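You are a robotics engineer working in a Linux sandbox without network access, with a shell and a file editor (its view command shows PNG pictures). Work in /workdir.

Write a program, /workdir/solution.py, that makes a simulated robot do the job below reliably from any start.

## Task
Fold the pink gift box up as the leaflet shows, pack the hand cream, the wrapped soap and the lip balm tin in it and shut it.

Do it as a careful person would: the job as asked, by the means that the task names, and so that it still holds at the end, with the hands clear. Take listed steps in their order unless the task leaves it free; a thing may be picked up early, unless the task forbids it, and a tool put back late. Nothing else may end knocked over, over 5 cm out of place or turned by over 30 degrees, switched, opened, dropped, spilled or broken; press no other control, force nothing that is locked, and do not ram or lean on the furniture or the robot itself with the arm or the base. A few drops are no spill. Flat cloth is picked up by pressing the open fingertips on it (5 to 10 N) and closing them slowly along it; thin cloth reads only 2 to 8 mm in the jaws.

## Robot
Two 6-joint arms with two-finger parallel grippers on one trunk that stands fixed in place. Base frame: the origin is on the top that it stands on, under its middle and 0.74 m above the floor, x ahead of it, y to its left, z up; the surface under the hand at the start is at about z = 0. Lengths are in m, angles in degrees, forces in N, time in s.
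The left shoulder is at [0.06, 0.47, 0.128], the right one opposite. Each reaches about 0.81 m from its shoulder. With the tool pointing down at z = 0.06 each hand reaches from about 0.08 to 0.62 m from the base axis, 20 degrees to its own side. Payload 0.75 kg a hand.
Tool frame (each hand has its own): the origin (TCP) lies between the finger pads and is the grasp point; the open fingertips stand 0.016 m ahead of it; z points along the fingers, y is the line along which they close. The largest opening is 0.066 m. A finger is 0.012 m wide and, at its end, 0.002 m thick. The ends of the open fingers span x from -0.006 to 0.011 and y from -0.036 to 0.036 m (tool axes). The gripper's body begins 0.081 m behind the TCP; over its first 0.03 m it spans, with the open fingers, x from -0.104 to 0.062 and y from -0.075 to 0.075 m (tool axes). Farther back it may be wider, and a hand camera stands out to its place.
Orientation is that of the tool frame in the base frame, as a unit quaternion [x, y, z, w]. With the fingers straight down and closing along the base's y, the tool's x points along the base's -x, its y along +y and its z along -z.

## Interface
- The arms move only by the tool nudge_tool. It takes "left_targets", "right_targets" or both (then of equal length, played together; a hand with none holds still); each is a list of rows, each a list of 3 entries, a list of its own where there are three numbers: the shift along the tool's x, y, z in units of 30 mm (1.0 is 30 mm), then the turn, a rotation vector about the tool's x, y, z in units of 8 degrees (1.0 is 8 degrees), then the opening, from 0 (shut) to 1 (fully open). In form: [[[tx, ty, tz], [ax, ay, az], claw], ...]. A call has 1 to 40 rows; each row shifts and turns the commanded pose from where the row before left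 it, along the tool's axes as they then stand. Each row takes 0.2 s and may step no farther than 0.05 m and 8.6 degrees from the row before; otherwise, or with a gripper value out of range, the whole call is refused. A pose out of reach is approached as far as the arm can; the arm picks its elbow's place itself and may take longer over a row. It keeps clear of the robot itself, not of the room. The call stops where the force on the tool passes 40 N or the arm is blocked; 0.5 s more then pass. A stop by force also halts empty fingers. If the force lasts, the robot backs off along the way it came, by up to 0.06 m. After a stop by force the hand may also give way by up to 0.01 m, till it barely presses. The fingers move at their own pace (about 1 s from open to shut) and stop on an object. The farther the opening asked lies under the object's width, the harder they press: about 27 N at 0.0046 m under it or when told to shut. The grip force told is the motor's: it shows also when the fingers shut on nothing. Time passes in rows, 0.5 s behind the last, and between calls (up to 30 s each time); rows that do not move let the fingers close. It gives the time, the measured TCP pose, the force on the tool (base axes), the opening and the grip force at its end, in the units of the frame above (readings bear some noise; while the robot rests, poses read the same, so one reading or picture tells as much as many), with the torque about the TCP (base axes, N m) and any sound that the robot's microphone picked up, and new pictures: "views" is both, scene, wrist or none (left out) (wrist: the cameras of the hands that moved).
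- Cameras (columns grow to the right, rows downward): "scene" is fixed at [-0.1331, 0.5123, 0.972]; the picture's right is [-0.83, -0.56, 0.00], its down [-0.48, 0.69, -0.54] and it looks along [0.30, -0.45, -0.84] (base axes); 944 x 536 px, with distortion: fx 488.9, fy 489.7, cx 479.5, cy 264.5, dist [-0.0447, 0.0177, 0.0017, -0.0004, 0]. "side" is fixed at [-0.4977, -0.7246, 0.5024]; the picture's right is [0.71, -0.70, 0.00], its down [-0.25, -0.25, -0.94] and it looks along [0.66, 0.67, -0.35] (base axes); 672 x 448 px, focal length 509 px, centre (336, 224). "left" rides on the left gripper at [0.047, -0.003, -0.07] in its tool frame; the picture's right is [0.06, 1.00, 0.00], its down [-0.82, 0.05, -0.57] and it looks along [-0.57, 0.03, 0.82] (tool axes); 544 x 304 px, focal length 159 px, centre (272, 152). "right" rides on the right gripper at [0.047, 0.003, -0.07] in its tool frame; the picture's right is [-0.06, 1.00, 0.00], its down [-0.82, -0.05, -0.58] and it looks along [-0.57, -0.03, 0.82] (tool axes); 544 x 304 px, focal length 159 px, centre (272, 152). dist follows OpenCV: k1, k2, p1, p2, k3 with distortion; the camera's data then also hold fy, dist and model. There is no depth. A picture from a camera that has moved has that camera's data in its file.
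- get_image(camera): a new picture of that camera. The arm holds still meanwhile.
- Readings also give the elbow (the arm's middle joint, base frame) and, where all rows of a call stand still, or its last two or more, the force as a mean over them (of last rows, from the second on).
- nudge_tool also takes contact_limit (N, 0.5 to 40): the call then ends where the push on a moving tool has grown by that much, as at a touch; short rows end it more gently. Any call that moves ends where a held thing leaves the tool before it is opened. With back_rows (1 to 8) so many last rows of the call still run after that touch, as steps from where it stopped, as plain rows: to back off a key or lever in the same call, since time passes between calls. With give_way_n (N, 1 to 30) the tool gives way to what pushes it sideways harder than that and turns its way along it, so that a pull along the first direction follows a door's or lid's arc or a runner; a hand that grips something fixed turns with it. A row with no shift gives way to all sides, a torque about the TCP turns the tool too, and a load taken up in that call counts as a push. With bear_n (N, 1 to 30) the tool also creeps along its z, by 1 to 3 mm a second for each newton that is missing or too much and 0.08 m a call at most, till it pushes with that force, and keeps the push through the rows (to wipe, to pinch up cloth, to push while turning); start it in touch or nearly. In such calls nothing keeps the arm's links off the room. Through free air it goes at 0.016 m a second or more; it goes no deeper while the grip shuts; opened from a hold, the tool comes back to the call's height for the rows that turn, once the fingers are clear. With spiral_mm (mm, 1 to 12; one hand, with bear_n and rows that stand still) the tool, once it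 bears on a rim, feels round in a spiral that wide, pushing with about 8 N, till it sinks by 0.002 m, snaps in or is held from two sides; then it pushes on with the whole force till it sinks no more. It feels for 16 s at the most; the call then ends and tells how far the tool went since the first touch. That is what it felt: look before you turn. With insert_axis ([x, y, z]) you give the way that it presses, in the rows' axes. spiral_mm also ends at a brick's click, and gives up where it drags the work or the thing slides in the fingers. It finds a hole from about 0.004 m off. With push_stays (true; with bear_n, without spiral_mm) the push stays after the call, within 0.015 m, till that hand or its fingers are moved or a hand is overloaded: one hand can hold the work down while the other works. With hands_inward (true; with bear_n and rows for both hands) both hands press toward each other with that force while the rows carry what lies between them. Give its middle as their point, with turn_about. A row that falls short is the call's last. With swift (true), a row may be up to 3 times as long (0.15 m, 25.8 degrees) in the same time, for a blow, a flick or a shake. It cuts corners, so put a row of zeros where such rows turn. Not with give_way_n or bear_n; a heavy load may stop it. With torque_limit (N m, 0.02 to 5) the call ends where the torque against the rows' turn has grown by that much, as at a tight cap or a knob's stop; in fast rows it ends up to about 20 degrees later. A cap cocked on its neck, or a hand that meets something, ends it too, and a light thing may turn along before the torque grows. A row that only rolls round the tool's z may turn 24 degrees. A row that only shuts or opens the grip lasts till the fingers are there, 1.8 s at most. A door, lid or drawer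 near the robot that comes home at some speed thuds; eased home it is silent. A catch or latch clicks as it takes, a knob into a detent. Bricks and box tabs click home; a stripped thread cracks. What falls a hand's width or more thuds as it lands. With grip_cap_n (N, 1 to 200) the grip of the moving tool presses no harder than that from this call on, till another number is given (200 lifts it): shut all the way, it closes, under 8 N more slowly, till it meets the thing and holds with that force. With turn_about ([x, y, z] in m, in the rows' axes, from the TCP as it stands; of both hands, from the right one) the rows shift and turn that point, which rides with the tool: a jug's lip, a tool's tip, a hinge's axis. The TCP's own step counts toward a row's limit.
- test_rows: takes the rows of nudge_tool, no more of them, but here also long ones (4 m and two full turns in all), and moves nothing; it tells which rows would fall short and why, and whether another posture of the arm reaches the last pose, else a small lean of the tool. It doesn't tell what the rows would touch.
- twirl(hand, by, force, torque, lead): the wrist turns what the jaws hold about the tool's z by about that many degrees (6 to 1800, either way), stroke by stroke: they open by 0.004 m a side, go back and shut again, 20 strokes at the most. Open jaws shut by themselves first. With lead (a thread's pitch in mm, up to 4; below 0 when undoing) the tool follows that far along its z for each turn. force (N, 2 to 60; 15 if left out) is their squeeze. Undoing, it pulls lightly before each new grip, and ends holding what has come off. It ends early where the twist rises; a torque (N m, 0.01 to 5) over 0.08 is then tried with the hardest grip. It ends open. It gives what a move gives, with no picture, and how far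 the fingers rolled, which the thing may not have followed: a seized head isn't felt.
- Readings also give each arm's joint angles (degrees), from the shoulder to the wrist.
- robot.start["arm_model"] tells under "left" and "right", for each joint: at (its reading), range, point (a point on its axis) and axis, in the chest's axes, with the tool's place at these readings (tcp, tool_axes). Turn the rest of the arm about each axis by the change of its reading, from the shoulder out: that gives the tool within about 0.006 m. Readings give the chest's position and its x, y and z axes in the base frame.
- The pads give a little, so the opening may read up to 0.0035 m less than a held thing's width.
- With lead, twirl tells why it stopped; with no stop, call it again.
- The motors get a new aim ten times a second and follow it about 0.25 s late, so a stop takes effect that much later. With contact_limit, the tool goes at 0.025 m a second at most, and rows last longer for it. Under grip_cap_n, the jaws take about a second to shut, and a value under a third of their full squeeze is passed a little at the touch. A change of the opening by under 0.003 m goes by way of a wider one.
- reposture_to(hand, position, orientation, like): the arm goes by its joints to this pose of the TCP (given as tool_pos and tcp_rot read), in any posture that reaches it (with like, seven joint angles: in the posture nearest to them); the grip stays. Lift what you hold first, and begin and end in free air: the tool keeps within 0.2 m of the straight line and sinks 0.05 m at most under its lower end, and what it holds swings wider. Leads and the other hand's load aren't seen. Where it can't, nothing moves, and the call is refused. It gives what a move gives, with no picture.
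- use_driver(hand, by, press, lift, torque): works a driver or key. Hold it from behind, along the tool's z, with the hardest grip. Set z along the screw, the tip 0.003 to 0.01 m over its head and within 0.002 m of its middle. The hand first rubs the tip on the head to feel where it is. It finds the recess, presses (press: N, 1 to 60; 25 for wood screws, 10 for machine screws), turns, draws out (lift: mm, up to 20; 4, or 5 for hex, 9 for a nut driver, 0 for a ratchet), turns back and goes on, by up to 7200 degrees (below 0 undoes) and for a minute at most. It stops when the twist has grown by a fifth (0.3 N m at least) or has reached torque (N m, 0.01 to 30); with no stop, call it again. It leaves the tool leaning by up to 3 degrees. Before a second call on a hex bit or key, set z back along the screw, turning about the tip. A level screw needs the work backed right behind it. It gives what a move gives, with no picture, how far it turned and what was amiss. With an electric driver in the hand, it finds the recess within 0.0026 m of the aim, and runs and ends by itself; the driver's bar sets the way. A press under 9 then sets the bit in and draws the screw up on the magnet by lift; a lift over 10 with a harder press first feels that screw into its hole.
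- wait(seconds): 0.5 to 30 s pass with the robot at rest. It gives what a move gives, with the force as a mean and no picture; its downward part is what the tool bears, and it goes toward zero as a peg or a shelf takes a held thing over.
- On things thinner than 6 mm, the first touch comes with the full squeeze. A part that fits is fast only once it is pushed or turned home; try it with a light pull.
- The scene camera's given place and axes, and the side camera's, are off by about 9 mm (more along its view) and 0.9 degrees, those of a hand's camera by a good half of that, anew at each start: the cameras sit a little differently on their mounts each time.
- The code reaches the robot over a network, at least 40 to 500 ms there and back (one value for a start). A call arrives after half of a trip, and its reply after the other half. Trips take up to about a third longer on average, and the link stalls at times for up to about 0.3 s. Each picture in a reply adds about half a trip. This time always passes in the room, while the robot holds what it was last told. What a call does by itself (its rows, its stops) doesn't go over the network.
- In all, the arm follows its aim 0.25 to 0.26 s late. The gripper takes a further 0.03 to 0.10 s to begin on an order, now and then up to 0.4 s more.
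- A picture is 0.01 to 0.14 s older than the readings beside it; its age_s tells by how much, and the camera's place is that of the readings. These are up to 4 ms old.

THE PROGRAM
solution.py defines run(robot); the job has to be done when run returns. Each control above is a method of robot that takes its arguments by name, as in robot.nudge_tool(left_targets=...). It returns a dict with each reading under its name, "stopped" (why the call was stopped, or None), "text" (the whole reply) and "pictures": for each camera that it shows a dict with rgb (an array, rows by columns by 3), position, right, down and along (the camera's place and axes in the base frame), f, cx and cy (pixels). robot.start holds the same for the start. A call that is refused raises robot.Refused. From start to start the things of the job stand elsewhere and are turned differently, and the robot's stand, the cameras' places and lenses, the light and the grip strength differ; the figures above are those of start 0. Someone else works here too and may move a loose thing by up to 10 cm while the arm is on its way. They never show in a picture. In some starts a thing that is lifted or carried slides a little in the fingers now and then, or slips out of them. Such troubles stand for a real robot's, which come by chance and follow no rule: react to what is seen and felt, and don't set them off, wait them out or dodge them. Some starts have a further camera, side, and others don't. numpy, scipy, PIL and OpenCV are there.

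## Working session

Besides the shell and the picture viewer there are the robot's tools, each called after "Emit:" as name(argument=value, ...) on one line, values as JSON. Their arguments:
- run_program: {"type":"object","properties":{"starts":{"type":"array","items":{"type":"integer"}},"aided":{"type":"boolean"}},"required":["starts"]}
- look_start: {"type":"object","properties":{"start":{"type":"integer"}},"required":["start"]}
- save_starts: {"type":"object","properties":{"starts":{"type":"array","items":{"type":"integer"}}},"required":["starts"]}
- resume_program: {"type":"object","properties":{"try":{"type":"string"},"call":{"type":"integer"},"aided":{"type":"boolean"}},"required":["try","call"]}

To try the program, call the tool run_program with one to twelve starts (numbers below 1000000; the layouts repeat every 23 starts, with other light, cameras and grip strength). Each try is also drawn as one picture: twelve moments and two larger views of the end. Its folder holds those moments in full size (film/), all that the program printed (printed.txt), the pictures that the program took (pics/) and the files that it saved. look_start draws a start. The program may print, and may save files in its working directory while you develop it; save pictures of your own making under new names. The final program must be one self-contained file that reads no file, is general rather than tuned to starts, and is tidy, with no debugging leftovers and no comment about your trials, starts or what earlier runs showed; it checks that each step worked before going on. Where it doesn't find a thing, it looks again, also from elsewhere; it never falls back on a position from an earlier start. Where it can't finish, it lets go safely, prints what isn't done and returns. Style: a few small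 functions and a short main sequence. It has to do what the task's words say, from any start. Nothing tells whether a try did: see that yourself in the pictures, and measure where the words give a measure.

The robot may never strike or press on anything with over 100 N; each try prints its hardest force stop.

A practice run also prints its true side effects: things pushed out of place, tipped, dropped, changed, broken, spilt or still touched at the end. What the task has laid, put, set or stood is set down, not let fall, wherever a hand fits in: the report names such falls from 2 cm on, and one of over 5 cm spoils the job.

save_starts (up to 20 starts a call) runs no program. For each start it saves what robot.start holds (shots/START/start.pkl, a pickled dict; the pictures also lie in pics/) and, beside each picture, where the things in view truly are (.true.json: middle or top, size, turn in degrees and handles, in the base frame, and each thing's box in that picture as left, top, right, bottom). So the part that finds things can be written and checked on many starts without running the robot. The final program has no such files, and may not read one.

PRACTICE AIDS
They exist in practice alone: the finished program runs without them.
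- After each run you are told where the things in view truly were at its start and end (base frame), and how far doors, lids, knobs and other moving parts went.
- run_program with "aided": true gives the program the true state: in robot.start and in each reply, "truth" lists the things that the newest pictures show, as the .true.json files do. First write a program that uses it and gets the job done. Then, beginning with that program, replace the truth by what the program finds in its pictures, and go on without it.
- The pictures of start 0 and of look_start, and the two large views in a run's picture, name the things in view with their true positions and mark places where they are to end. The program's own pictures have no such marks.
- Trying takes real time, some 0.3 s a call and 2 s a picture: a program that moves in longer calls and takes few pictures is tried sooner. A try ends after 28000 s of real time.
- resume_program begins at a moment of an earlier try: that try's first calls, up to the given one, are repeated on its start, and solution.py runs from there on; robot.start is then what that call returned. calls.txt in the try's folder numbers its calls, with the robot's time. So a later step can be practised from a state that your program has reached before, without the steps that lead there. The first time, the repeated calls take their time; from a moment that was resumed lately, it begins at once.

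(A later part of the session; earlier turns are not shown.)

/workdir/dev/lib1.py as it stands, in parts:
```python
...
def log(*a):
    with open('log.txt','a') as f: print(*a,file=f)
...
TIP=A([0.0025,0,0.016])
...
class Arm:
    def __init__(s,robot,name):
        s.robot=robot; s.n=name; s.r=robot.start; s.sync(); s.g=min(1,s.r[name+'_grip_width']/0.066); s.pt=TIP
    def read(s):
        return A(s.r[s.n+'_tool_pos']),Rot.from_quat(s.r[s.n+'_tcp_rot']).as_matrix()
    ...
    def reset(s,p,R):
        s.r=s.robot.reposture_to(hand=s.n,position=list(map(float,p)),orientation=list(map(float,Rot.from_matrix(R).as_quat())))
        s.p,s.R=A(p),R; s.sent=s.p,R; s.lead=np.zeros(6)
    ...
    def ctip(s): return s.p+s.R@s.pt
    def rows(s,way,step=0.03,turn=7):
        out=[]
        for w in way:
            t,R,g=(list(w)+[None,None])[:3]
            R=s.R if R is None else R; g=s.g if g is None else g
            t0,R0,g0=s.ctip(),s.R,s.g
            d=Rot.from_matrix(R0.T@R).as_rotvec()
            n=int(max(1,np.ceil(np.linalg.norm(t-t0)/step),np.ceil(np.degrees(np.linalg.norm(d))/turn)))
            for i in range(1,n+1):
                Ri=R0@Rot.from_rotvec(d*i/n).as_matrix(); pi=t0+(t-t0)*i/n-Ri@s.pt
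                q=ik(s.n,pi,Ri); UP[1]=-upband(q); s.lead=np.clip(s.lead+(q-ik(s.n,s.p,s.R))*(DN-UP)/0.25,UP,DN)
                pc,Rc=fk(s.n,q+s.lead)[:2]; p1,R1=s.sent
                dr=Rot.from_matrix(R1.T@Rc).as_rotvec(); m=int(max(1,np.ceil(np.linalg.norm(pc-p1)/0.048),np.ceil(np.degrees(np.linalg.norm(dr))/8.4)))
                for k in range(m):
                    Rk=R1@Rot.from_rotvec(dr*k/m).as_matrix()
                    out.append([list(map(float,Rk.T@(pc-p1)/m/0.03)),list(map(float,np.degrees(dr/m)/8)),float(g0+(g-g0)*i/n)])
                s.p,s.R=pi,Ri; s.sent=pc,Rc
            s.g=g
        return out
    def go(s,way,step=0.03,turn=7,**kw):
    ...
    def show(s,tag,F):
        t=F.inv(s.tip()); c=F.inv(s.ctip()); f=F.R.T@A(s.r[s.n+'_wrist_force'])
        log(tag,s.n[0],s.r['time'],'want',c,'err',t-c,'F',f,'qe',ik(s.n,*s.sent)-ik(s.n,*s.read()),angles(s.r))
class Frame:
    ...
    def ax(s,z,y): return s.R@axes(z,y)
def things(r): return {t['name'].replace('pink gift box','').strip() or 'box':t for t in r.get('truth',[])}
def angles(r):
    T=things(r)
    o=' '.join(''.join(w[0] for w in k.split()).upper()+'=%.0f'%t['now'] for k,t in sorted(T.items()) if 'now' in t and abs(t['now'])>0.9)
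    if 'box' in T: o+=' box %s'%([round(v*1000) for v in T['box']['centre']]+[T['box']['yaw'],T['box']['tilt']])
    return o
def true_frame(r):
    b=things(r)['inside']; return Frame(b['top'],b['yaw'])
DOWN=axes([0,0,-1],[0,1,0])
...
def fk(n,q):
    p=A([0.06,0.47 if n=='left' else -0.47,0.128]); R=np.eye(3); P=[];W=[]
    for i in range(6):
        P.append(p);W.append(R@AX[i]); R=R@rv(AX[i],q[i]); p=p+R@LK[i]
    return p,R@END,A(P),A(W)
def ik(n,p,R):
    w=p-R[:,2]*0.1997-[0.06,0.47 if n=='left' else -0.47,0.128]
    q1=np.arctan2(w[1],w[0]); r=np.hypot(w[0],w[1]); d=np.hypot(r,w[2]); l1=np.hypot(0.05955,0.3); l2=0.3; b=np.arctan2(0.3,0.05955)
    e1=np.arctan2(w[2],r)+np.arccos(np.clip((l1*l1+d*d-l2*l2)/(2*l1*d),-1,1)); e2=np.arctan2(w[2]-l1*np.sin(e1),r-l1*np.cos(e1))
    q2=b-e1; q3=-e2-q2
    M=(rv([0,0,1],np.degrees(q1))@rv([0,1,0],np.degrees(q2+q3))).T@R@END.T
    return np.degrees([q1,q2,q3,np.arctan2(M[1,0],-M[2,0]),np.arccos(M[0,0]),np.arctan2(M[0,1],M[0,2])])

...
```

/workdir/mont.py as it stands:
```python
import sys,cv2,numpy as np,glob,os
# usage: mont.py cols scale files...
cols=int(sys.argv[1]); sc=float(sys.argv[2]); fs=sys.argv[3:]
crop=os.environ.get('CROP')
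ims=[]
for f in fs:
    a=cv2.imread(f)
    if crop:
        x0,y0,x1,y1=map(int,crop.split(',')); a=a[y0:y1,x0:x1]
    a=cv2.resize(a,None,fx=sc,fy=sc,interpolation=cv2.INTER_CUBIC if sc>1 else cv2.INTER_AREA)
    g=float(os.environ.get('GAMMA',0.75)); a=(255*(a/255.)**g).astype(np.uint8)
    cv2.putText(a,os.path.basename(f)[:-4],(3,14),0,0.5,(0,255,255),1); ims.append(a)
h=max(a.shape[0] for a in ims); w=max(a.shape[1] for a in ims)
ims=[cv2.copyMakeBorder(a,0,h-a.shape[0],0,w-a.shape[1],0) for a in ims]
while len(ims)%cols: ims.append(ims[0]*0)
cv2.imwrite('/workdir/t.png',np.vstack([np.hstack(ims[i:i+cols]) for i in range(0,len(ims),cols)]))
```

```bash
cd /workdir; D=$(ls -d runs/*|tail -1); cat $D/log.txt; python3 mont.py 3 1 $(ls $D/pics/*_left.png | tail -n +3)
```

```text
above r 8.7 want [20. 75. 25.] err [ 1.6  2.5 -1.1] F [ 0.7 -0.6  1.5] qe [ 0.1  0.2 -0.2  0.1 -0.3  0.1]  box [166, -78, 2, -175.0, 0]
press r 10.6 want [20. 75. -2.] err [ 0.4 -1.   6.3] F [ 3.   6.9 18.5] qe [ 0.1  1.1  0.4  0.2 -1.  -0.4]  box [167, -75, 2, -176.0, 0]
above5 l 14.3 want [-143.  -70.   20.] err [ 2.  -0.9 -3.8] F [-1.2  0.9  1. ] qe [ 0.1 -0.3  0.1 -0.1 -0.3  0.1]  box [167, -75, 2, -176.0, 0]
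down l 16.0 want [-143.  -70.    2.] err [ 1.8 -0.6 -0.4] F [ 1.1 -3.8 10.5] qe [ 0.1  0.   0.2 -0.2 -0.5  0.1]  box [167, -75, 2, -176.0, 0]
in l 17.9 want [-116.  -70.    1.] err [-9.4 -4.5  1.4] F [-6.2  3.7 -1.2] qe [-1.1 -2.7 -0.2 -0.8 -0.   0. ]  box [165, -74, 2, -174.0, 0]
up l 18.9 want [-115.8  -70.     5. ] err [-8.9 -4.7 -0.5] F [-5.1 -1.7 -3.2] qe [-1.1 -3.  -0.9 -0.7  0.5  0. ] BW=1 box [165, -74, 3, -174.0, 1]
up l 19.8 want [-115.  -70.    8.] err [-9.6 -5.  -1. ] F [-4.1 -1.6 -3.7] qe [-1.2 -3.  -1.  -0.7  0.5 -0.1] BW=2 LBE=2 RBE=2 box [164, -74, 4, -174.0, 2]
up l 20.8 want [-113.8  -70.    11. ] err [-10.6  -5.1  -0. ] F [-4.7 -1.2 -2.3] qe [-1.3 -3.  -0.8 -0.6  0.3 -0.1] BW=3 LBE=3 LS=1 RBE=3 box [164, -74, 6, -174.0, 3]
up l 21.6 want [-112.  -70.   14.] err [-12.1  -5.   -0.2] F [-6.  -1.4 -2.6] qe [-1.3 -3.  -0.9 -0.8  0.5 -0. ] BW=4 LBE=4 LS=2 RBE=4 box [164, -74, 7, -174.0, 4]
up l 22.6 want [-109.8  -70.    17. ] err [-14.2  -4.6   1.9] F [-7.7  1.  -2.6] qe [-1.5 -2.8 -0.7 -0.9  0.6 -0.1] BW=6 LBE=5 LS=3 RBE=5 box [164, -74, 10, -174.0, 5]
up l 23.5 want [-107.  -70.   20.] err [ 0.3 -0.5  2.2] F [-0.6  3.9 -1.1] qe [-0.1 -2.7 -0.4 -0.2  0.3  0. ] LS=1 RBE=1 box [164, -74, 2, -174.0, 0]
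above25 l 25.2 want [-143.  -70.   20.] err [-0.1 -1.9 -4.1] F [-1.5  1.   1.5] qe [ 0.  -0.3  0.1 -0.2 -0.3  0.1] LS=1 RBE=1 box [164, -73, 2, -174.0, 0]
down l 26.7 want [-143.  -70.    2.] err [-1.  -1.8 -1.5] F [-1.5 -0.6 10.9] qe [-0.2 -0.2  0.3  0.  -0.6  0.2] LS=1 RBE=1 box [164, -73, 2, -174.0, 0]
in l 28.7 want [-116.  -70.    1.] err [-10.3  -1.8   2.2] F [-7.1  5.  -0.7] qe [-1.2 -3.   0.4 -0.6 -0.1 -0.4] LS=1 RBE=1 box [162, -74, 2, -173.0, 0]
up l 29.7 want [-115.7  -70.     5. ] err [-0.6 -0.1  1.1] F [-0.7  1.3 -0.6] qe [-0.2 -2.9 -0.7 -0.3  0.5 -0.1] RBE=1 box [161, -73, 2, -172.0, 0]
up l 30.6 want [-115.  -70.    8.] err [-0.6 -0.5  0.8] F [ 1.1  0.6 -2.2] qe [-0.2 -3.1 -0.7 -0.3  0.2 -0.3] RBE=1 box [161, -73, 2, -172.0, 0]
up l 31.5 want [-113.7  -70.    11. ] err [-0.5 -0.   0.8] F [-0.7 -0.  -2. ] qe [-0.2 -2.9 -0.8 -0.4  0.5 -0.3] RBE=1 box [161, -73, 2, -172.0, 0]
up l 32.5 want [-112.  -70.   14.] err [-1.7  1.3  3.7] F [-2.1  3.9 -0.9] qe [-0.3 -2.8 -0.3 -0.2  0.4 -0.5] RBE=1 box [161, -73, 2, -172.0, 0]
up l 33.4 want [-109.7  -70.    17. ] err [-1.  -0.7  1.5] F [-2.3  5.  -1.4] qe [-0.3 -3.   0.1 -0.2  0.2 -0.2] RBE=1 box [161, -73, 2, -172.0, 0]
up l 34.3 want [-107.  -70.   20.] err [ 0.2 -0.8  1.4] F [-1.3  4.5 -1. ] qe [-0.2 -2.8 -0.1 -0.2  0.3 -0.1] RBE=1 box [161, -73, 2, -172.0, 0]
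above45 l 36.0 want [-143.  -70.   20.] err [ 0.  -4.1 -7.8] F [ 3.2 -4.9  0.5] qe [ 0.1 -0.5 -0.7 -0.1 -0.3  0.1] RBE=1 box [161, -73, 2, -172.0, 0]
down l 37.5 want [-143.  -70.    2.] err [-1.7 -1.7 -2.5] F [-2.   0.6  6. ] qe [ 0.  -0.1  0.2 -0.1 -0.3  0.3] RBE=1 box [161, -73, 2, -172.0, 0]
in l 39.5 want [-116.  -70.    1.] err [-1.7 -0.1  1.9] F [-3.5  6.   0.1] qe [-0.2 -2.9  0.1 -0.6 -0.1  0. ] RBE=1 box [161, -73, 2, -172.0, 0]
up l 40.5 want [-115.7  -70.     5. ] err [-0.5 -0.2  1.3] F [ 0.3  1.3 -1.3] qe [-0.2 -2.9 -0.5 -0.5  0.5 -0.3] RBE=1 box [161, -73, 2, -172.0, 0]
up l 41.4 want [-115.  -70.    8.] err [-0.7 -0.7  1.3] F [-2.5  2.5 -1.6] qe [-0.2 -3.1 -0.2 -0.4  0.2 -0.2] RBE=1 box [161, -73, 2, -172.0, 0]
up l 42.3 want [-113.7  -70.    11. ] err [-0.  -1.   2.1] F [-2.7  3.5 -0.9] qe [-0.2 -2.8 -0.3 -0.4  0.4 -0.2] RBE=1 box [161, -73, 2, -172.0, 0]
up l 43.2 want [-112.  -70.   14.] err [ 0.  -0.7  1.6] F [-3.   6.3 -0.8] qe [-0.2 -2.9 -0.1 -0.4  0.3 -0. ] RBE=1 box [161, -73, 2, -172.0, 0]
up l 44.1 want [-109.7  -70.    17. ] err [-0.6 -0.4  1.7] F [-2.4  5.2 -1.2] qe [-0.2 -3.   0.2 -0.4  0.2  0. ] RBE=1 box [161, -73, 2, -172.0, 0]
up l 45.0 want [-107.  -70.   20.] err [ 0.1 -0.9  1. ] F [-3.9  6.2  0. ] qe [-0.2 -3.   0.  -0.4  0.  -0.1] RBE=1 box [161, -73, 2, -172.0, 0]
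above58 l 46.5 want [-143.  -70.   20.] err [-0.7 -0.2  0.3] F [ 3.3 -5.5  0.9] qe [ 0.2 -0.1  0.1 -0.1 -0.6  0.6] RBE=1 box [161, -73, 2, -172.0, 0]
down l 48.0 want [-143.  -70.    2.] err [ 1.6 -0.1 -0.5] F [-0.2  0.4  1.7] qe [ 0.3  0.5 -0.5 -0.1  0.2 -0.1] RBE=1 box [161, -73, 2, -172.0, 0]
in l 49.9 want [-116.  -70.    1.] err [-1.5 -0.5  1.5] F [-3.5  6.4 -1.4] qe [-0.2 -2.8 -0.3 -0.3  0.2  0.1] RBE=1 box [161, -73, 2, -172.0, 0]
up l 50.9 want [-115.7  -70.     5. ] err [ 0.2 -2.8  0.3] F [-0.3  0.  -1.2] qe [-0.1 -2.9 -0.5 -0.5  0.2 -0.2] RBE=1 box [161, -73, 2, -172.0, 0]
up l 51.8 want [-115.  -70.    8.] err [ 0.5 -2.7 -0.6] F [-0.7  2.2 -2. ] qe [-0.1 -3.1 -0.4 -0.6  0.2 -0.1] RBE=1 box [161, -73, 2, -172.0, 0]
up l 52.7 want [-113.7  -70.    11. ] err [-0.3 -1.7  1.9] F [-3.6  5.9 -2.2] qe [-0.2 -2.9 -0.2 -0.7  0.1 -0.2] RBE=1 box [161, -73, 2, -172.0, 0]
up l 53.9 want [-112.  -70.   14.] err [-0.1 -1.6  0.9] F [-3.6  4.5 -1.4] qe [-0.2 -3.  -0.3 -0.5  0.1 -0.4] RBE=1 box [161, -73, 2, -172.0, 0]
up l 54.8 want [-109.7  -70.    17. ] err [-0.8 -0.5  0.1] F [-3.3  5.  -1.7] qe [-0.2 -3.6  0.6 -0.4 -0.5 -0.1] RBE=1 box [161, -73, 2, -172.0, 0]
up l 55.6 want [-107.  -70.   20.] err [-0.9  0.4  1.2] F [-3.6  5.7 -0.7] qe [-0.2 -3.5  0.7 -0.2 -0.5  0.1] RBE=1 box [161, -73, 2, -172.0, 0]
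[-1.6, -2.7, 21.2]
```

View /workdir/t.png

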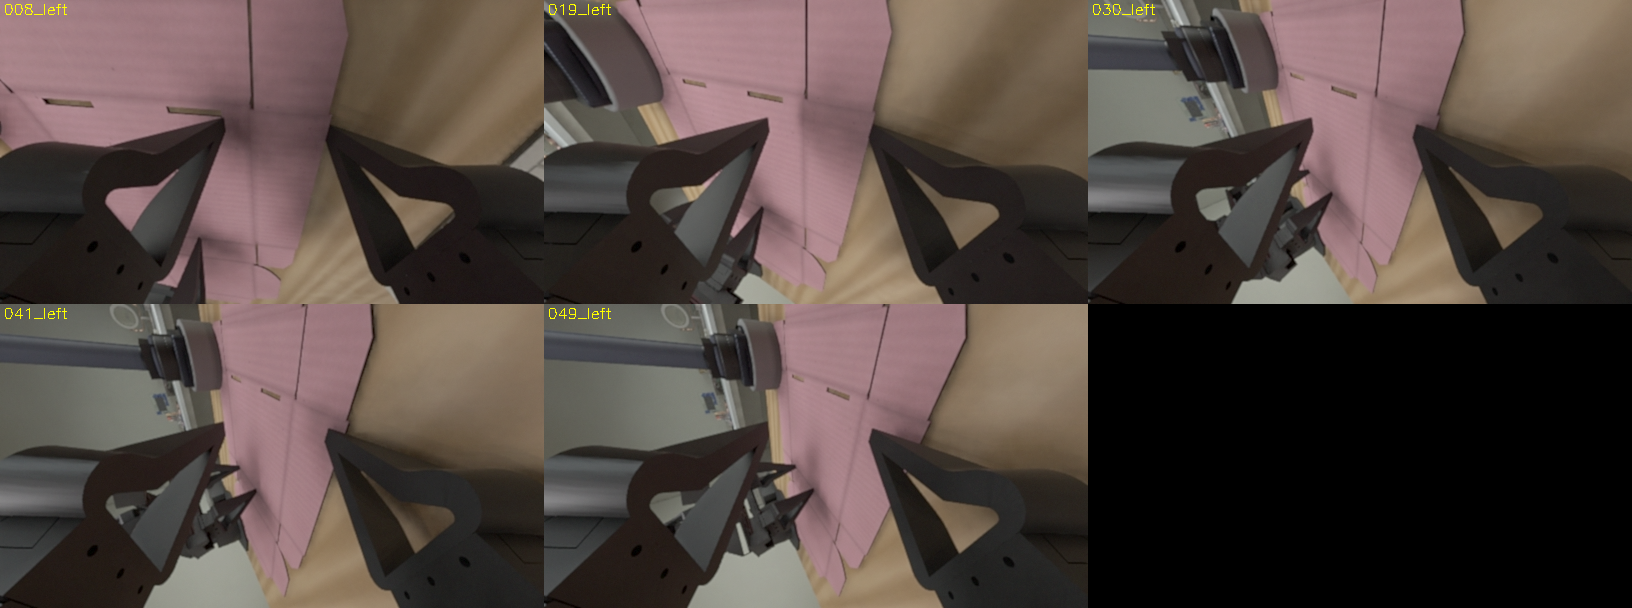

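```bash
cd /workdir/dev; python3 - <<'E'
s=open('lib1.py').read()
s=s.replace("                pc,Rc=fk(","                if s.low: s.lead[1]=DN[1]\n                pc,Rc=fk(").replace("s.pt=TIP\n","s.pt=TIP; s.low=False\n",1)
s=s.replace(",'qe',ik(s.n,*s.sent)-ik(s.n,*s.read())","")
open('lib1.py','w').write(s)
E
cat > e1.py <<'E'
def run(robot):
    L,R=Arm(robot,'left'),Arm(robot,'right'); F=true_frame(robot.start)
    L.reset([0.25,0.2,0.25],DOWN); R.reset([0.22,-0.15,0.22],DOWN)
    Rr=F.ax([0,-0.6,-1],[1,0,0]); 
    R.go([(F(0,100,150),Rr,1),(F(-5,45,25),Rr)]); R.show('above',F)
    R.go([(F(-5,45,-1),)],step=0.005); R.show('press',F)
    L.pt=TIP+[0,0.033,0]
    F=true_frame(R.r)
    lean=lambda a:F.ax([np.tan(np.radians(a)),0.1,-1],[-1,0,0])
    arc=lambda r,a:F(-81.5-r*np.cos(np.radians(a)),-65,1.5+r*np.sin(np.radians(a)))
    L.go([(F(-140,-75,100),lean(8),1),(F(-140,-65,20),)],views='both'); L.show('above',F)
    L.low=True
    L.go([(F(-140,-65,3),)],step=0.005); L.show('down',F)
    L.go([(F(-118,-65,3),)],step=0.005); L.show('in',F)
    L.low=False
    for k in range(1,9):
        L.go([(F(-118+k*k*0.1,-65,2+3*k),lean(8+k))]); L.show('up',F)
    L.go([(L.ctip(),)],views='both')
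    for a in (45,60,90,110,130,150):
        L.go([(arc(35,a),)],step=0.005); L.show('fold%d'%a,F)
        L.go([(arc(35,b),) for b in range(a,10,-10)],step=0.01); L.show('free',F)
        log(angles(robot.wait(seconds=10)))
        L.go([(arc(35,b),) for b in range(20,a,10)],step=0.01)
    L.go([(L.ctip(),)],views='both'); log(L.r['right_wrist_force'])
E
cat lib1.py e1.py > ../solution.py
```

```text
(no output)
```

Emit:
run_program(starts=[5], aided=true)

```text
start 5: the program ran to its end; ended at 129 s after 41 calls; force stops 0; side effects: gift is still touched; picture: runs/010_start5/film.png
truly, at the start (base frame, m): pink gift box middle [0.166, -0.078, 0.002], turned -175.0 degrees; hand cream middle [0.233, 0.257, 0.019], turned -99.0 degrees; pink gift box inside top [0.166, -0.079, 0.003], turned -175.0 degrees; wrapped soap middle [0.16, 0.268, 0.019], turned -99.0 degrees; lip balm tin middle [0.085, 0.28, 0.019], turned -99.0 degrees; pink gift box left front ear middle [0.264, 0.043, 0.002], turned to -0.0 degrees (shut 90.0, open 0.0); pink gift box left side middle [0.273, -0.069, 0.002], turned to -0.0 degrees (shut 90.0, open 0.0); gift box leaflet middle [0.501, 0.029, 0.133], turned -83.0 degrees; pink gift box front wall middle [0.157, 0.034, 0.002], turned to -0.0 degrees (shut 90.0, open 0.0); pink gift box wall top middle [0.155, 0.063, 0.002], turned to -0.0 degrees (shut 90.0, open 0.0); pink gift box inner wall middle [0.153, 0.091, 0.002], turned to -0.0 degrees (shut 90.0, open 0.0); pink gift box left back ear middle [0.282, -0.181, 0.002], turned to 0.0 degrees (shut 90.0, open 0.0); pink gift box back wall middle [0.175, -0.19, 0.002], turned to -0.0 degrees (shut 90.0, open 0.0); pink gift box right front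 ear middle [0.05, 0.026, 0.002], turned to -0.0 degrees (shut 90.0, open 0.0); pink gift box right side middle [0.059, -0.086, 0.002], turned to -0.0 degrees (shut 90.0, open 0.0); gift goods board middle [0.158, 0.268, 0.005], turned -99.0 degrees
truly, at the end (base frame, m): pink gift box middle [0.165, -0.074, 0.002], turned -174.0 degrees; hand cream middle [0.233, 0.257, 0.019], turned -99.0 degrees; pink gift box inside top [0.165, -0.076, 0.003], turned -174.0 degrees; wrapped soap middle [0.16, 0.268, 0.019], turned -99.0 degrees; lip balm tin middle [0.085, 0.28, 0.019], turned -99.0 degrees; pink gift box back wall middle [0.177, -0.186, 0.002], turned to 0.1 degrees (shut 90.0, open 0.0); pink gift box front wall middle [0.152, 0.038, 0.002], turned to 0.1 degrees (shut 90.0, open 0.0); pink gift box wall top middle [0.149, 0.066, 0.002], turned to -0.0 degrees (shut 90.0, open 0.0); pink gift box left front ear middle [0.259, 0.049, 0.002], turned to -0.0 degrees (shut 90.0, open 0.0); pink gift box left side middle [0.271, -0.062, 0.002], turned to 1.0 degrees (shut 90.0, open 0.0); pink gift box left back ear middle [0.283, -0.174, 0.002], turned to 0.0 degrees (shut 90.0, open 0.0); pink gift box inner wall middle [0.146, 0.094, 0.002], turned to -0.0 degrees (shut 90.0, open 0.0); pink gift box right side middle [0.058, -0.086, 0.002], turned to 0.1 degrees (shut 90.0, open 0.0); pink gift box right back ear middle [0.071, -0.197, 0.002], turned to 0.1 degrees (shut 90.0, open 0.0); pink gift box right front ear middle [0.046, 0.026, 0.002], turned to -0.0 degrees (shut 90.0, open 0.0); pink gift box lid middle [0.189, -0.292, 0.002], turned to -0.1 degrees (shut 90.0, open 0.0)
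truly, parts that move: pink gift box left front ear turns from 90 (shut) to 0 (open) degrees: -0 at the start, -0 to -0 on the way, -0 at the end; pink gift box left side turns from 90 (shut) to 0 (open) degrees: -0 at the start, -0 to 16 on the way, 1 at the end; pink gift box front wall turns from 90 (shut) to 0 (open) degrees: -0 at the start, -0 to 0.2 on the way, 0.1 at the end; pink gift box wall top turns from 90 (shut) to 0 (open) degrees: -0 at the start, -0 to -0 on the way, -0 at the end; pink gift box inner wall turns from 90 (shut) to 0 (open) degrees: -0 at the start, -0 to -0 on the way, -0 at the end; pink gift box left back ear turns from 90 (shut) to 0 (open) degrees: 0 at the start, 0 to 0.1 on the way, 0 at the end; pink gift box back wall turns from 90 (shut) to 0 (open) degrees: -0 at the start, -0 to 0.1 on the way, 0.1 at the end; pink gift box right front ear turns from 90 (shut) to 0 (open) degrees: -0 at the start, -0 to -0 on the way, -0 at the end
```

```bash
cd /workdir; D=$(ls -d runs/*|tail -1); cat $D/log.txt; python3 mont.py 3 1 $(ls $D/pics/*_left.png | tail -n +3) $D/film/11*
```

```text
above r 8.9 want [-5. 45. 25.] err [ 2.7  4.7 -1.9] F [1.8 1.5 0.9]  box [166, -78, 2, -175.0, 0]
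press r 10.8 want [-5. 45. -1.] err [-0.5 -0.9  5.4] F [ 1.9  4.9 12.4]  box [167, -75, 2, -175.0, 0]
above l 14.7 want [-140.  -65.   20.] err [ 1.  -1.8 -4.2] F [-1.3  0.8  1. ]  box [168, -74, 2, -175.0, 0]
down l 16.4 want [-140.  -65.    3.] err [ 0.9 -0.6 -0.7] F [-0.4 -3.1 12.7]  box [168, -74, 2, -175.0, 0]
in l 18.1 want [-118.  -65.    3.] err [-15.9  -1.6  -0.5] F [-9.6  5.2 10.9]  box [168, -74, 2, -175.0, 0]
up l 19.1 want [-117.9  -65.     5. ] err [-11.1  -3.2  -2.7] F [-3.1 -3.4  1. ]  box [167, -74, 2, -175.0, 0]
up l 19.9 want [-117.6  -65.     8. ] err [-9.4 -4.2 -3.5] F [-3.2 -3.9  0.1]  box [166, -74, 2, -175.0, 0]
up l 20.9 want [-117.1  -65.    11. ] err [-9.6 -4.5 -4.6] F [-4.1 -4.6 -1.1] LS=2 box [166, -74, 2, -175.0, 0]
up l 21.8 want [-116.4  -65.    14. ] err [-9.4 -5.1 -5.4] F [-4.1 -5.3 -1.4] LS=5 box [166, -74, 2, -174.0, 0]
up l 22.6 want [-115.5  -65.    17. ] err [-8.8 -5.9 -6.1] F [-3.8 -4.  -3.2] LS=7 box [165, -74, 2, -174.0, 0]
up l 23.6 want [-114.4  -65.    20. ] err [-8.9 -6.2 -6. ] F [-3.  -5.7 -2.9] LS=11 box [165, -74, 2, -174.0, 0]
up l 24.5 want [-113.1  -65.    23. ] err [-9.5 -6.6 -6.8] F [-2.6 -6.8 -2. ] LS=13 box [164, -74, 2, -174.0, 0]
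up l 25.4 want [-111.6  -65.    26. ] err [-10.1  -6.7  -8. ] F [-3.5 -5.3 -2.7] LS=16 box [164, -74, 2, -174.0, 0]
fold45 l 27.6 want [-106.2  -65.    26.2] err [-1.5 -0.5 -0.2] F [-0.4  4.1 -0.9]  box [164, -75, 2, -174.0, 0]
free l 29.1 want [-115.3  -65.    10.6] err [ 1.1  0.7 -1.6] F [-0.6  1.   1.7]  box [164, -75, 2, -174.0, 0]
 box [164, -74, 2, -174.0, 0]
fold60 l 42.4 want [-99.  -65.   31.8] err [-0.  -1.2  1.6] F [-1.8  4.3 -0.6]  box [164, -74, 2, -174.0, 0]
free l 44.1 want [-114.4  -65.    13.5] err [ 0.7  1.  -1.9] F [ 1.1 -2.2  0.6]  box [164, -74, 2, -174.0, 0]
 box [164, -74, 2, -174.0, 0]
fold90 l 58.0 want [-81.5 -65.   36.5] err [-0.9 -0.   0.9] F [-1.6  4.2 -0.1]  box [164, -74, 2, -174.0, 0]
free l 60.3 want [-114.4  -65.    13.5] err [ 0.5 -1.  -3.6] F [ 1.4 -3.3  0.5]  box [164, -74, 2, -174.0, 0]
 box [164, -74, 2, -174.0, 0]
fold110 l 74.7 want [-69.5 -65.   34.4] err [ 0.6 -0.4  1.1] F [-1.5  4.2 -0.9]  box [164, -74, 2, -174.0, 0]
free l 77.5 want [-114.4  -65.    13.5] err [-1.4  2.6  0.4] F [-0.3  1.   2.2]  box [164, -74, 2, -174.0, 0]
LS=1 box [164, -74, 2, -174.0, 0]
fold130 l 92.2 want [-59.  -65.   28.3] err [-0.2  1.1  1.6] F [-1.8  5.2 -0.3] LS=1 box [164, -74, 2, -174.0, 0]
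free l 95.3 want [-114.4  -65.    13.5] err [-1.4  2.4 -0.9] F [ 0.3 -0.2  1.5] LS=1 box [165, -74, 2, -174.0, 0]
LS=1 box [165, -74, 2, -174.0, 0]
fold150 l 110.4 want [-51.2 -65.   19. ] err [0.5 0.3 1.6] F [-0.4  1.3  0.6] LS=1 box [165, -74, 2, -174.0, 0]
free l 113.9 want [-114.4  -65.    13.5] err [ 0.2  0.6 -3.4] F [ 1.3 -2.4  1.5] LS=1 box [165, -74, 2, -174.0, 0]
LS=1 box [165, -74, 2, -174.0, 0]
[-1.8, -1.0, 14.5]
```

View /workdir/t.png

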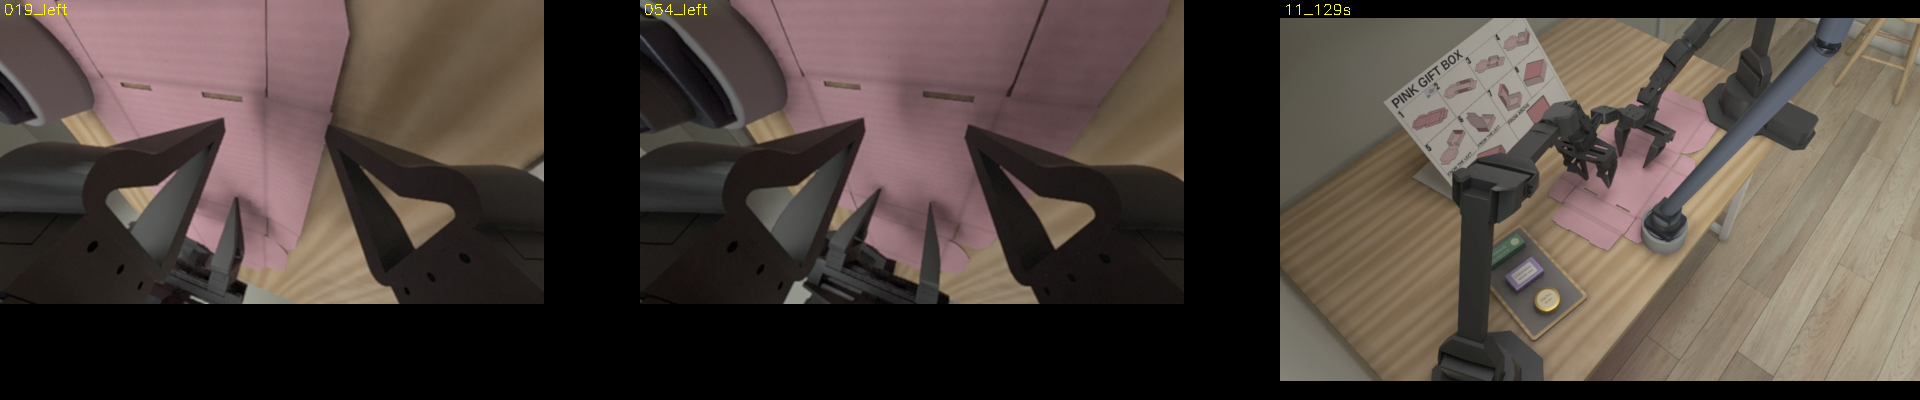

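```bash
cd /workdir/dev; cat > e1.py <<'E'
def run(robot):
    L,R=Arm(robot,'left'),Arm(robot,'right'); F=true_frame(robot.start)
    L.reset([0.25,0.2,0.25],DOWN); R.reset([0.22,-0.15,0.22],DOWN)
    Rr=F.ax([0,-0.6,-1],[1,0,0]); 
    R.go([(F(0,100,150),Rr,1),(F(-5,45,25),Rr)]); R.show('above',F)
    R.go([(F(-5,45,-5),)],step=0.005); R.show('press',F)
    L.pt=TIP+[0,0.033,0]
    F=true_frame(R.r)
    lean=lambda a:F.ax([np.tan(np.radians(a)),0.1,-1],[-1,0,0])
    arc=lambda r,a:F(-81.5-r*np.cos(np.radians(a)),-60,1.5+r*np.sin(np.radians(a)))
    L.go([(F(-140,-75,100),lean(3),1),(F(-140,-60,20),)],views='both'); L.show('above',F)
    L.low=True
    L.go([(F(-140,-60,3),)],step=0.005); L.show('down',F)
    L.go([(F(-108,-60,2),)],step=0.005); L.show('in',F)
    L.low=False
    for a in (10,20,30,40,50,60,70):
        L.go([(arc(50,a)+F.R[:,0]*0.024*np.cos(np.radians(a))**2,lean(3+a/5))],step=0.005); L.show('up',F)
    L.go([(L.ctip(),)],views='both')
    if things(L.r)['left side']['now']<25: return
    L.go([(F(-145,-60,50),),(F(-140,-60,8),)]); L.show('off',F)
    for a in (60,90,110,130,150):
        L.go([(arc(32,b),) for b in range(10,a+1,10)],step=0.01); L.show('fold%d'%a,F)
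        L.go([(arc(32,b),) for b in range(a,9,-10)],step=0.01); L.show('free',F)
        log(angles(robot.wait(seconds=10)))
    L.go([(L.ctip(),)],views='both'); log(L.r['right_wrist_force'])
E
cat lib1.py e1.py > ../solution.py
```

```text
(no output)
```

Emit:
run_program(starts=[5], aided=true)

```text
start 5: the program ran to its end; ended at 28 s after 15 calls; force stops 0; side effects: gift is still touched; picture: runs/011_start5/film.png
truly, at the start (base frame, m): pink gift box middle [0.166, -0.078, 0.002], turned -175.0 degrees; hand cream middle [0.233, 0.257, 0.019], turned -99.0 degrees; pink gift box inside top [0.166, -0.079, 0.003], turned -175.0 degrees; wrapped soap middle [0.16, 0.268, 0.019], turned -99.0 degrees; lip balm tin middle [0.085, 0.28, 0.019], turned -99.0 degrees; pink gift box left front ear middle [0.264, 0.043, 0.002], turned to -0.0 degrees (shut 90.0, open 0.0); pink gift box left side middle [0.273, -0.069, 0.002], turned to -0.0 degrees (shut 90.0, open 0.0); gift box leaflet middle [0.501, 0.029, 0.133], turned -83.0 degrees; pink gift box front wall middle [0.157, 0.034, 0.002], turned to -0.0 degrees (shut 90.0, open 0.0); pink gift box wall top middle [0.155, 0.063, 0.002], turned to -0.0 degrees (shut 90.0, open 0.0); pink gift box inner wall middle [0.153, 0.091, 0.002], turned to -0.0 degrees (shut 90.0, open 0.0); pink gift box left back ear middle [0.282, -0.181, 0.002], turned to 0.0 degrees (shut 90.0, open 0.0); pink gift box back wall middle [0.175, -0.19, 0.002], turned to -0.0 degrees (shut 90.0, open 0.0); pink gift box right front ear middle [0.05, 0.026, 0.002], turned to -0.0 degrees (shut 90.0, open 0.0); pink gift box right side middle [0.059, -0.086, 0.002], turned to -0.0 degrees (shut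 90.0, open 0.0); gift goods board middle [0.158, 0.268, 0.005], turned -99.0 degrees
truly, at the end (base frame, m): pink gift box middle [0.164, -0.073, 0.002], turned -174.0 degrees; hand cream middle [0.233, 0.257, 0.019], turned -99.0 degrees; pink gift box inside top [0.165, -0.074, 0.003], turned -174.0 degrees; wrapped soap middle [0.16, 0.268, 0.019], turned -99.0 degrees; lip balm tin middle [0.085, 0.28, 0.019], turned -99.0 degrees; pink gift box back wall middle [0.176, -0.184, 0.002], turned to 0.2 degrees (shut 90.0, open 0.0); pink gift box left front ear middle [0.259, 0.051, 0.002], turned to 0.0 degrees (shut 90.0, open 0.0); pink gift box left side middle [0.271, -0.061, 0.002], turned to 0.1 degrees (shut 90.0, open 0.0); pink gift box left back ear middle [0.283, -0.172, 0.002], turned to 0.1 degrees (shut 90.0, open 0.0); pink gift box front wall middle [0.152, 0.039, 0.002], turned to 0.2 degrees (shut 90.0, open 0.0); pink gift box right side middle [0.058, -0.084, 0.002], turned to 0.1 degrees (shut 90.0, open 0.0); pink gift box right back ear middle [0.07, -0.195, 0.002], turned to 0.1 degrees (shut 90.0, open 0.0); pink gift box wall top middle [0.149, 0.068, 0.002], turned to -0.0 degrees (shut 90.0, open 0.0); pink gift box inner wall middle [0.146, 0.096, 0.002], turned to -0.0 degrees (shut 90.0, open 0.0); pink gift box lid middle [0.188, -0.291, 0.002], turned to -0.2 degrees (shut 90.0, open 0.0); pink gift box left lid wing middle [0.284, -0.284, 0.002], turned to 0.0 degrees (shut 90.0, open 0.0)
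truly, parts that move: pink gift box left front ear turns from 90 (shut) to 0 (open) degrees: -0 at the start, -0 to -0 on the way, 0 at the end; pink gift box left side turns from 90 (shut) to 0 (open) degrees: -0 at the start, -0 to 13.9 on the way, 0.1 at the end; pink gift box front wall turns from 90 (shut) to 0 (open) degrees: -0 at the start, -0 to 0.2 on the way, 0.2 at the end; pink gift box wall top turns from 90 (shut) to 0 (open) degrees: -0 at the start, -0 to -0 on the way, -0 at the end; pink gift box inner wall turns from 90 (shut) to 0 (open) degrees: -0 at the start, -0 to -0 on the way, -0 at the end; pink gift box left back ear turns from 90 (shut) to 0 (open) degrees: 0 at the start, 0 to 0.1 on the way, 0.1 at the end; pink gift box back wall turns from 90 (shut) to 0 (open) degrees: -0 at the start, -0 to 0.2 on the way, 0.2 at the end; pink gift box right front ear turns from 90 (shut) to 0 (open) degrees: -0 at the start, -0 to -0 on the way, -0 at the end
```

```bash
cd /workdir; D=$(ls -d runs/*|tail -1); cat $D/log.txt; python3 mont.py 3 1 $(ls $D/pics/*_left.png | tail -n +3) $D/film/11*
```

```text
above r 9.1 want [-5. 45. 25.] err [ 2.4  3.9 -2.3] F [0.4 1.8 1.6]  box [166, -78, 2, -175.0, 0]
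press r 11.2 want [-5. 45. -5.] err [-0.6 -2.5  9. ] F [ 1.4  6.1 17.1]  box [168, -73, 2, -175.0, 0]
above l 15.1 want [-140.  -60.   20.] err [ 1.  -0.9 -4.2] F [-1.8  0.7  0.8]  box [168, -73, 2, -175.0, 0]
down l 16.8 want [-140.  -60.    3.] err [ 1.2 -0.  -0.7] F [-0.1 -3.5 11.9]  box [168, -73, 2, -175.0, 0]
in l 18.9 want [-108.  -60.    2.] err [-21.9  -1.4   0.7] F [-12.4   6.2  11.4]  box [168, -73, 2, -175.0, 0]
up l 20.0 want [-107.5  -60.    10.2] err [-16.4  -4.4  -0.3] F [-8.5 -1.8 -2.8] LS=6 box [165, -73, 2, -174.0, 0]
up l 21.1 want [-107.3  -60.    18.6] err [-14.8  -5.   -1.6] F [-7.2 -2.  -4.1] LS=14 box [164, -73, 2, -174.0, 0]
up l 22.2 want [-106.8  -60.    26.5] err [0.6 0.9 1.1] F [ 1.4 -0.1 -2. ]  box [164, -73, 2, -174.0, 0]
up l 23.3 want [-105.7  -60.    33.6] err [ 1.  -0.1  0.4] F [ 0.4  0.4 -2.7]  box [164, -73, 2, -174.0, 0]
up l 24.4 want [-103.7  -60.    39.8] err [ 1.  -1.   0.8] F [ 0.2 -0.6 -3.1]  box [164, -73, 2, -174.0, 0]
up l 25.5 want [-100.5  -60.    44.8] err [ 0.5 -0.   2.9] F [ 0.2 -1.1 -1.1]  box [164, -73, 2, -174.0, 0]
up l 26.7 want [-95.8 -60.   48.5] err [-0.2 -0.2  2.1] F [ 2.  -4.4 -0.6]  box [164, -73, 2, -174.0, 0]
```

```bash
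cd /workdir/dev; cat > e1.py <<'E'
def run(robot):
    L,R=Arm(robot,'left'),Arm(robot,'right'); F=true_frame(robot.start)
    R.reset([0.22,-0.15,0.22],DOWN)
    R.pt=TIP+[0,0.033,0]
    lean=lambda a:F.ax([-np.tan(np.radians(a)),0,-1],[1,0,0])
    R.go([(F(-72,20,120),lean(-2),1),(F(-73,20,25),)]); R.show('above',F)
    R.go([(F(-73,20,5),)],step=0.005,views='wrist'); R.show('down',F)
    R.low=True
    R.go([(F(-73,20,5),None,0)],grip_cap_n=8); w=R.r['right_grip_width']; R.show('pinch %.4f'%w,F)
    R.pt=TIP+[0,w/2,0]; p=R.ctip()-[0,0,0.007]
    R.go([(p,)],views='both'); R.show('press',F)
    for a in range(5,51,5):
        R.go([(p,lean(a))]); R.show('roll %d %.4f %.1f'%(a,R.r['right_grip_width'],R.r['right_finger_force']),F)
    R.go([(p,)],views='both')
    R.go([(p,None,1)],views='both'); R.show('open',F)
    log(angles(robot.wait(seconds=10)))
E
cat lib1.py e1.py > ../solution.py
```

```text
(no output)
```

Emit:
run_program(starts=[5], aided=true)

```text
start 5: the program ran to its end; ended at 43 s after 18 calls; force stops 0; side effects: gift left side is still touched; picture: runs/012_start5/film.png
truly, at the start (base frame, m): pink gift box middle [0.166, -0.078, 0.002], turned -175.0 degrees; hand cream middle [0.233, 0.257, 0.019], turned -99.0 degrees; pink gift box inside top [0.166, -0.079, 0.003], turned -175.0 degrees; wrapped soap middle [0.16, 0.268, 0.019], turned -99.0 degrees; lip balm tin middle [0.085, 0.28, 0.019], turned -99.0 degrees; pink gift box left front ear middle [0.264, 0.043, 0.002], turned to -0.0 degrees (shut 90.0, open 0.0); pink gift box left side middle [0.273, -0.069, 0.002], turned to -0.0 degrees (shut 90.0, open 0.0); gift box leaflet middle [0.501, 0.029, 0.133], turned -83.0 degrees; pink gift box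 front wall middle [0.157, 0.034, 0.002], turned to -0.0 degrees (shut 90.0, open 0.0); pink gift box wall top middle [0.155, 0.063, 0.002], turned to -0.0 degrees (shut 90.0, open 0.0); pink gift box inner wall middle [0.153, 0.091, 0.002], turned to -0.0 degrees (shut 90.0, open 0.0); pink gift box left back ear middle [0.282, -0.181, 0.002], turned to 0.0 degrees (shut 90.0, open 0.0); pink gift box back wall middle [0.175, -0.19, 0.002], turned to -0.0 degrees (shut 90.0, open 0.0); pink gift box right front ear middle [0.05, 0.026, 0.002], turned to -0.0 degrees (shut 90.0, open 0.0); pink gift box right side middle [0.059, -0.086, 0.002], turned to -0.0 degrees (shut 90.0, open 0.0); gift goods board middle [0.158, 0.268, 0.005], turned -99.0 degrees
truly, at the end (base frame, m): pink gift box middle [0.165, -0.083, 0.002], turned -176.0 degrees; hand cream middle [0.233, 0.257, 0.019], turned -99.0 degrees; pink gift box inside top [0.165, -0.085, 0.003], turned -176.0 degrees; wrapped soap middle [0.16, 0.268, 0.019], turned -99.0 degrees; lip balm tin middle [0.085, 0.28, 0.019], turned -99.0 degrees; pink gift box left side middle [0.272, -0.075, 0.001], turned to -0.1 degrees (shut 90.0, open 0.0); pink gift box left back ear middle [0.28, -0.186, 0.002], turned to 0.9 degrees (shut 90.0, open 0.0); pink gift box left front ear middle [0.263, 0.037, 0.002], turned to 0.1 degrees (shut 90.0, open 0.0); pink gift box back wall middle [0.174, -0.195, 0.002], turned to 0.1 degrees (shut 90.0, open 0.0); pink gift box front wall middle [0.156, 0.029, 0.002], turned to 0.0 degrees (shut 90.0, open 0.0); pink gift box left lid wing middle [0.279, -0.297, 0.002], turned to 0.0 degrees (shut 90.0, open 0.0); pink gift box wall top middle [0.154, 0.058, 0.002], turned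 to 0.0 degrees (shut 90.0, open 0.0); pink gift box right side middle [0.058, -0.091, 0.002], turned to -0.0 degrees (shut 90.0, open 0.0); pink gift box inner wall middle [0.152, 0.086, 0.002], turned to 0.0 degrees (shut 90.0, open 0.0); pink gift box lid middle [0.182, -0.302, 0.002], turned to -0.1 degrees (shut 90.0, open 0.0); pink gift box right back ear middle [0.067, -0.203, 0.002], turned to 0.0 degrees (shut 90.0, open 0.0)
truly, parts that move: pink gift box left front ear turns from 90 (shut) to 0 (open) degrees: -0 at the start, -0 to 0.1 on the way, 0.1 at the end; pink gift box left side turns from 90 (shut) to 0 (open) degrees: -0 at the start, -0.1 to -0 on the way, -0.1 at the end; pink gift box front wall turns from 90 (shut) to 0 (open) degrees: -0 at the start, -0 to -0 on the way, 0 at the end; pink gift box wall top turns from 90 (shut) to 0 (open) degrees: -0 at the start, -0 to -0 on the way, 0 at the end; pink gift box inner wall turns from 90 (shut) to 0 (open) degrees: -0 at the start, -0 to -0 on the way, 0 at the end; pink gift box left back ear turns from 90 (shut) to 0 (open) degrees: 0 at the start, 0 to 0.9 on the way, 0.9 at the end; pink gift box back wall turns from 90 (shut) to 0 (open) degrees: -0 at the start, -0 to 0.1 on the way, 0.1 at the end; pink gift box right front ear turns from 90 (shut) to 0 (open) degrees: -0 at the start, -0 to -0 on the way, -0 at the end
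```

```bash
cd /workdir; D=$(ls -d runs/*|tail -1); cat $D/log.txt; python3 mont.py 3 1 $(ls $D/pics/*_right.png | tail -n +2) $D/film/11*
```

```text
above r 6.5 want [-73.  20.  25.] err [ 3.3  2.8 -1.3] F [ 0.1 -0.6  1.6]  box [166, -78, 2, -175.0, 0]
down r 8.2 want [-73.  20.   5.] err [ 2.2  1.4 -1.6] F [-0.7  0.4  6.9]  box [166, -78, 2, -175.0, 0]
pinch 0.0228 r 14.0 want [-73.  20.   5.] err [ 0.1  1.3 -2.7] F [-2.1  0.4  4.8]  box [151, -81, 2, -174.0, 0]
press r 14.9 want [-94.6  20.   -2.8] err [0.1 1.3 4.1] F [ 0.   2.8 17.8]  box [151, -81, 2, -174.0, 0]
roll 5 0.0133 1.7 r 16.6 want [-94.6  20.   -2.8] err [ 3.1 -1.3  5.1] F [ 6.2  1.5 20.6]  box [153, -80, 2, -174.0, 0]
roll 10 0.0002 5.4 r 17.5 want [-94.6  20.   -2.8] err [ 5.  -4.1  4.5] F [ 6.4  0.6 19. ]  box [158, -78, 2, -174.0, 0]
roll 15 0.0002 3.4 r 18.4 want [-94.6  20.   -2.8] err [ 4.8 -5.5  4.4] F [ 7.4 -0.5 18.3]  box [158, -78, 2, -174.0, 0]
roll 20 0.0002 3.1 r 19.3 want [-94.6  20.   -2.8] err [ 4.9 -6.3  4.1] F [ 6.  -2.8 16.1]  box [159, -77, 2, -174.0, 0]
roll 25 0.0002 2.1 r 20.2 want [-94.6  20.   -2.8] err [ 4.4 -7.3  3.5] F [ 5.1 -4.1 15.7]  box [160, -78, 2, -174.0, 0]
roll 30 0.0002 2.2 r 21.1 want [-94.6  20.   -2.8] err [ 2.7 -5.7  3. ] F [ 1.2 -4.2  8.4]  box [162, -79, 2, -175.0, 0]
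roll 35 0.0002 2.4 r 22.1 want [-94.6  20.   -2.8] err [ 1.3 -4.   2.4] F [ 0.1 -2.7  5.3]  box [164, -81, 2, -175.0, 0]
roll 40 0.0002 2.5 r 23.1 want [-94.6  20.   -2.8] err [ 1.  -2.7  1.7] F [-0.5 -1.4  4.1]  box [165, -82, 2, -175.0, 0]
roll 45 0.0002 2.5 r 24.0 want [-94.6  20.   -2.8] err [ 0.8 -2.3  0.7] F [-0.5 -2.   3. ]  box [166, -83, 2, -176.0, 0]
roll 50 0.0002 2.7 r 24.9 want [-94.6  20.   -2.8] err [ 0.5 -0.6  0.1] F [ 0.1 -1.2  2.3]  box [166, -83, 2, -176.0, 0]
open r 31.7 want [-94.6  20.   -2.8] err [-17.3  -1.3  24.4] F [-9.   3.7 30.1]  box [165, -83, 2, -176.0, 0]
 box [165, -83, 2, -176.0, 0]
```

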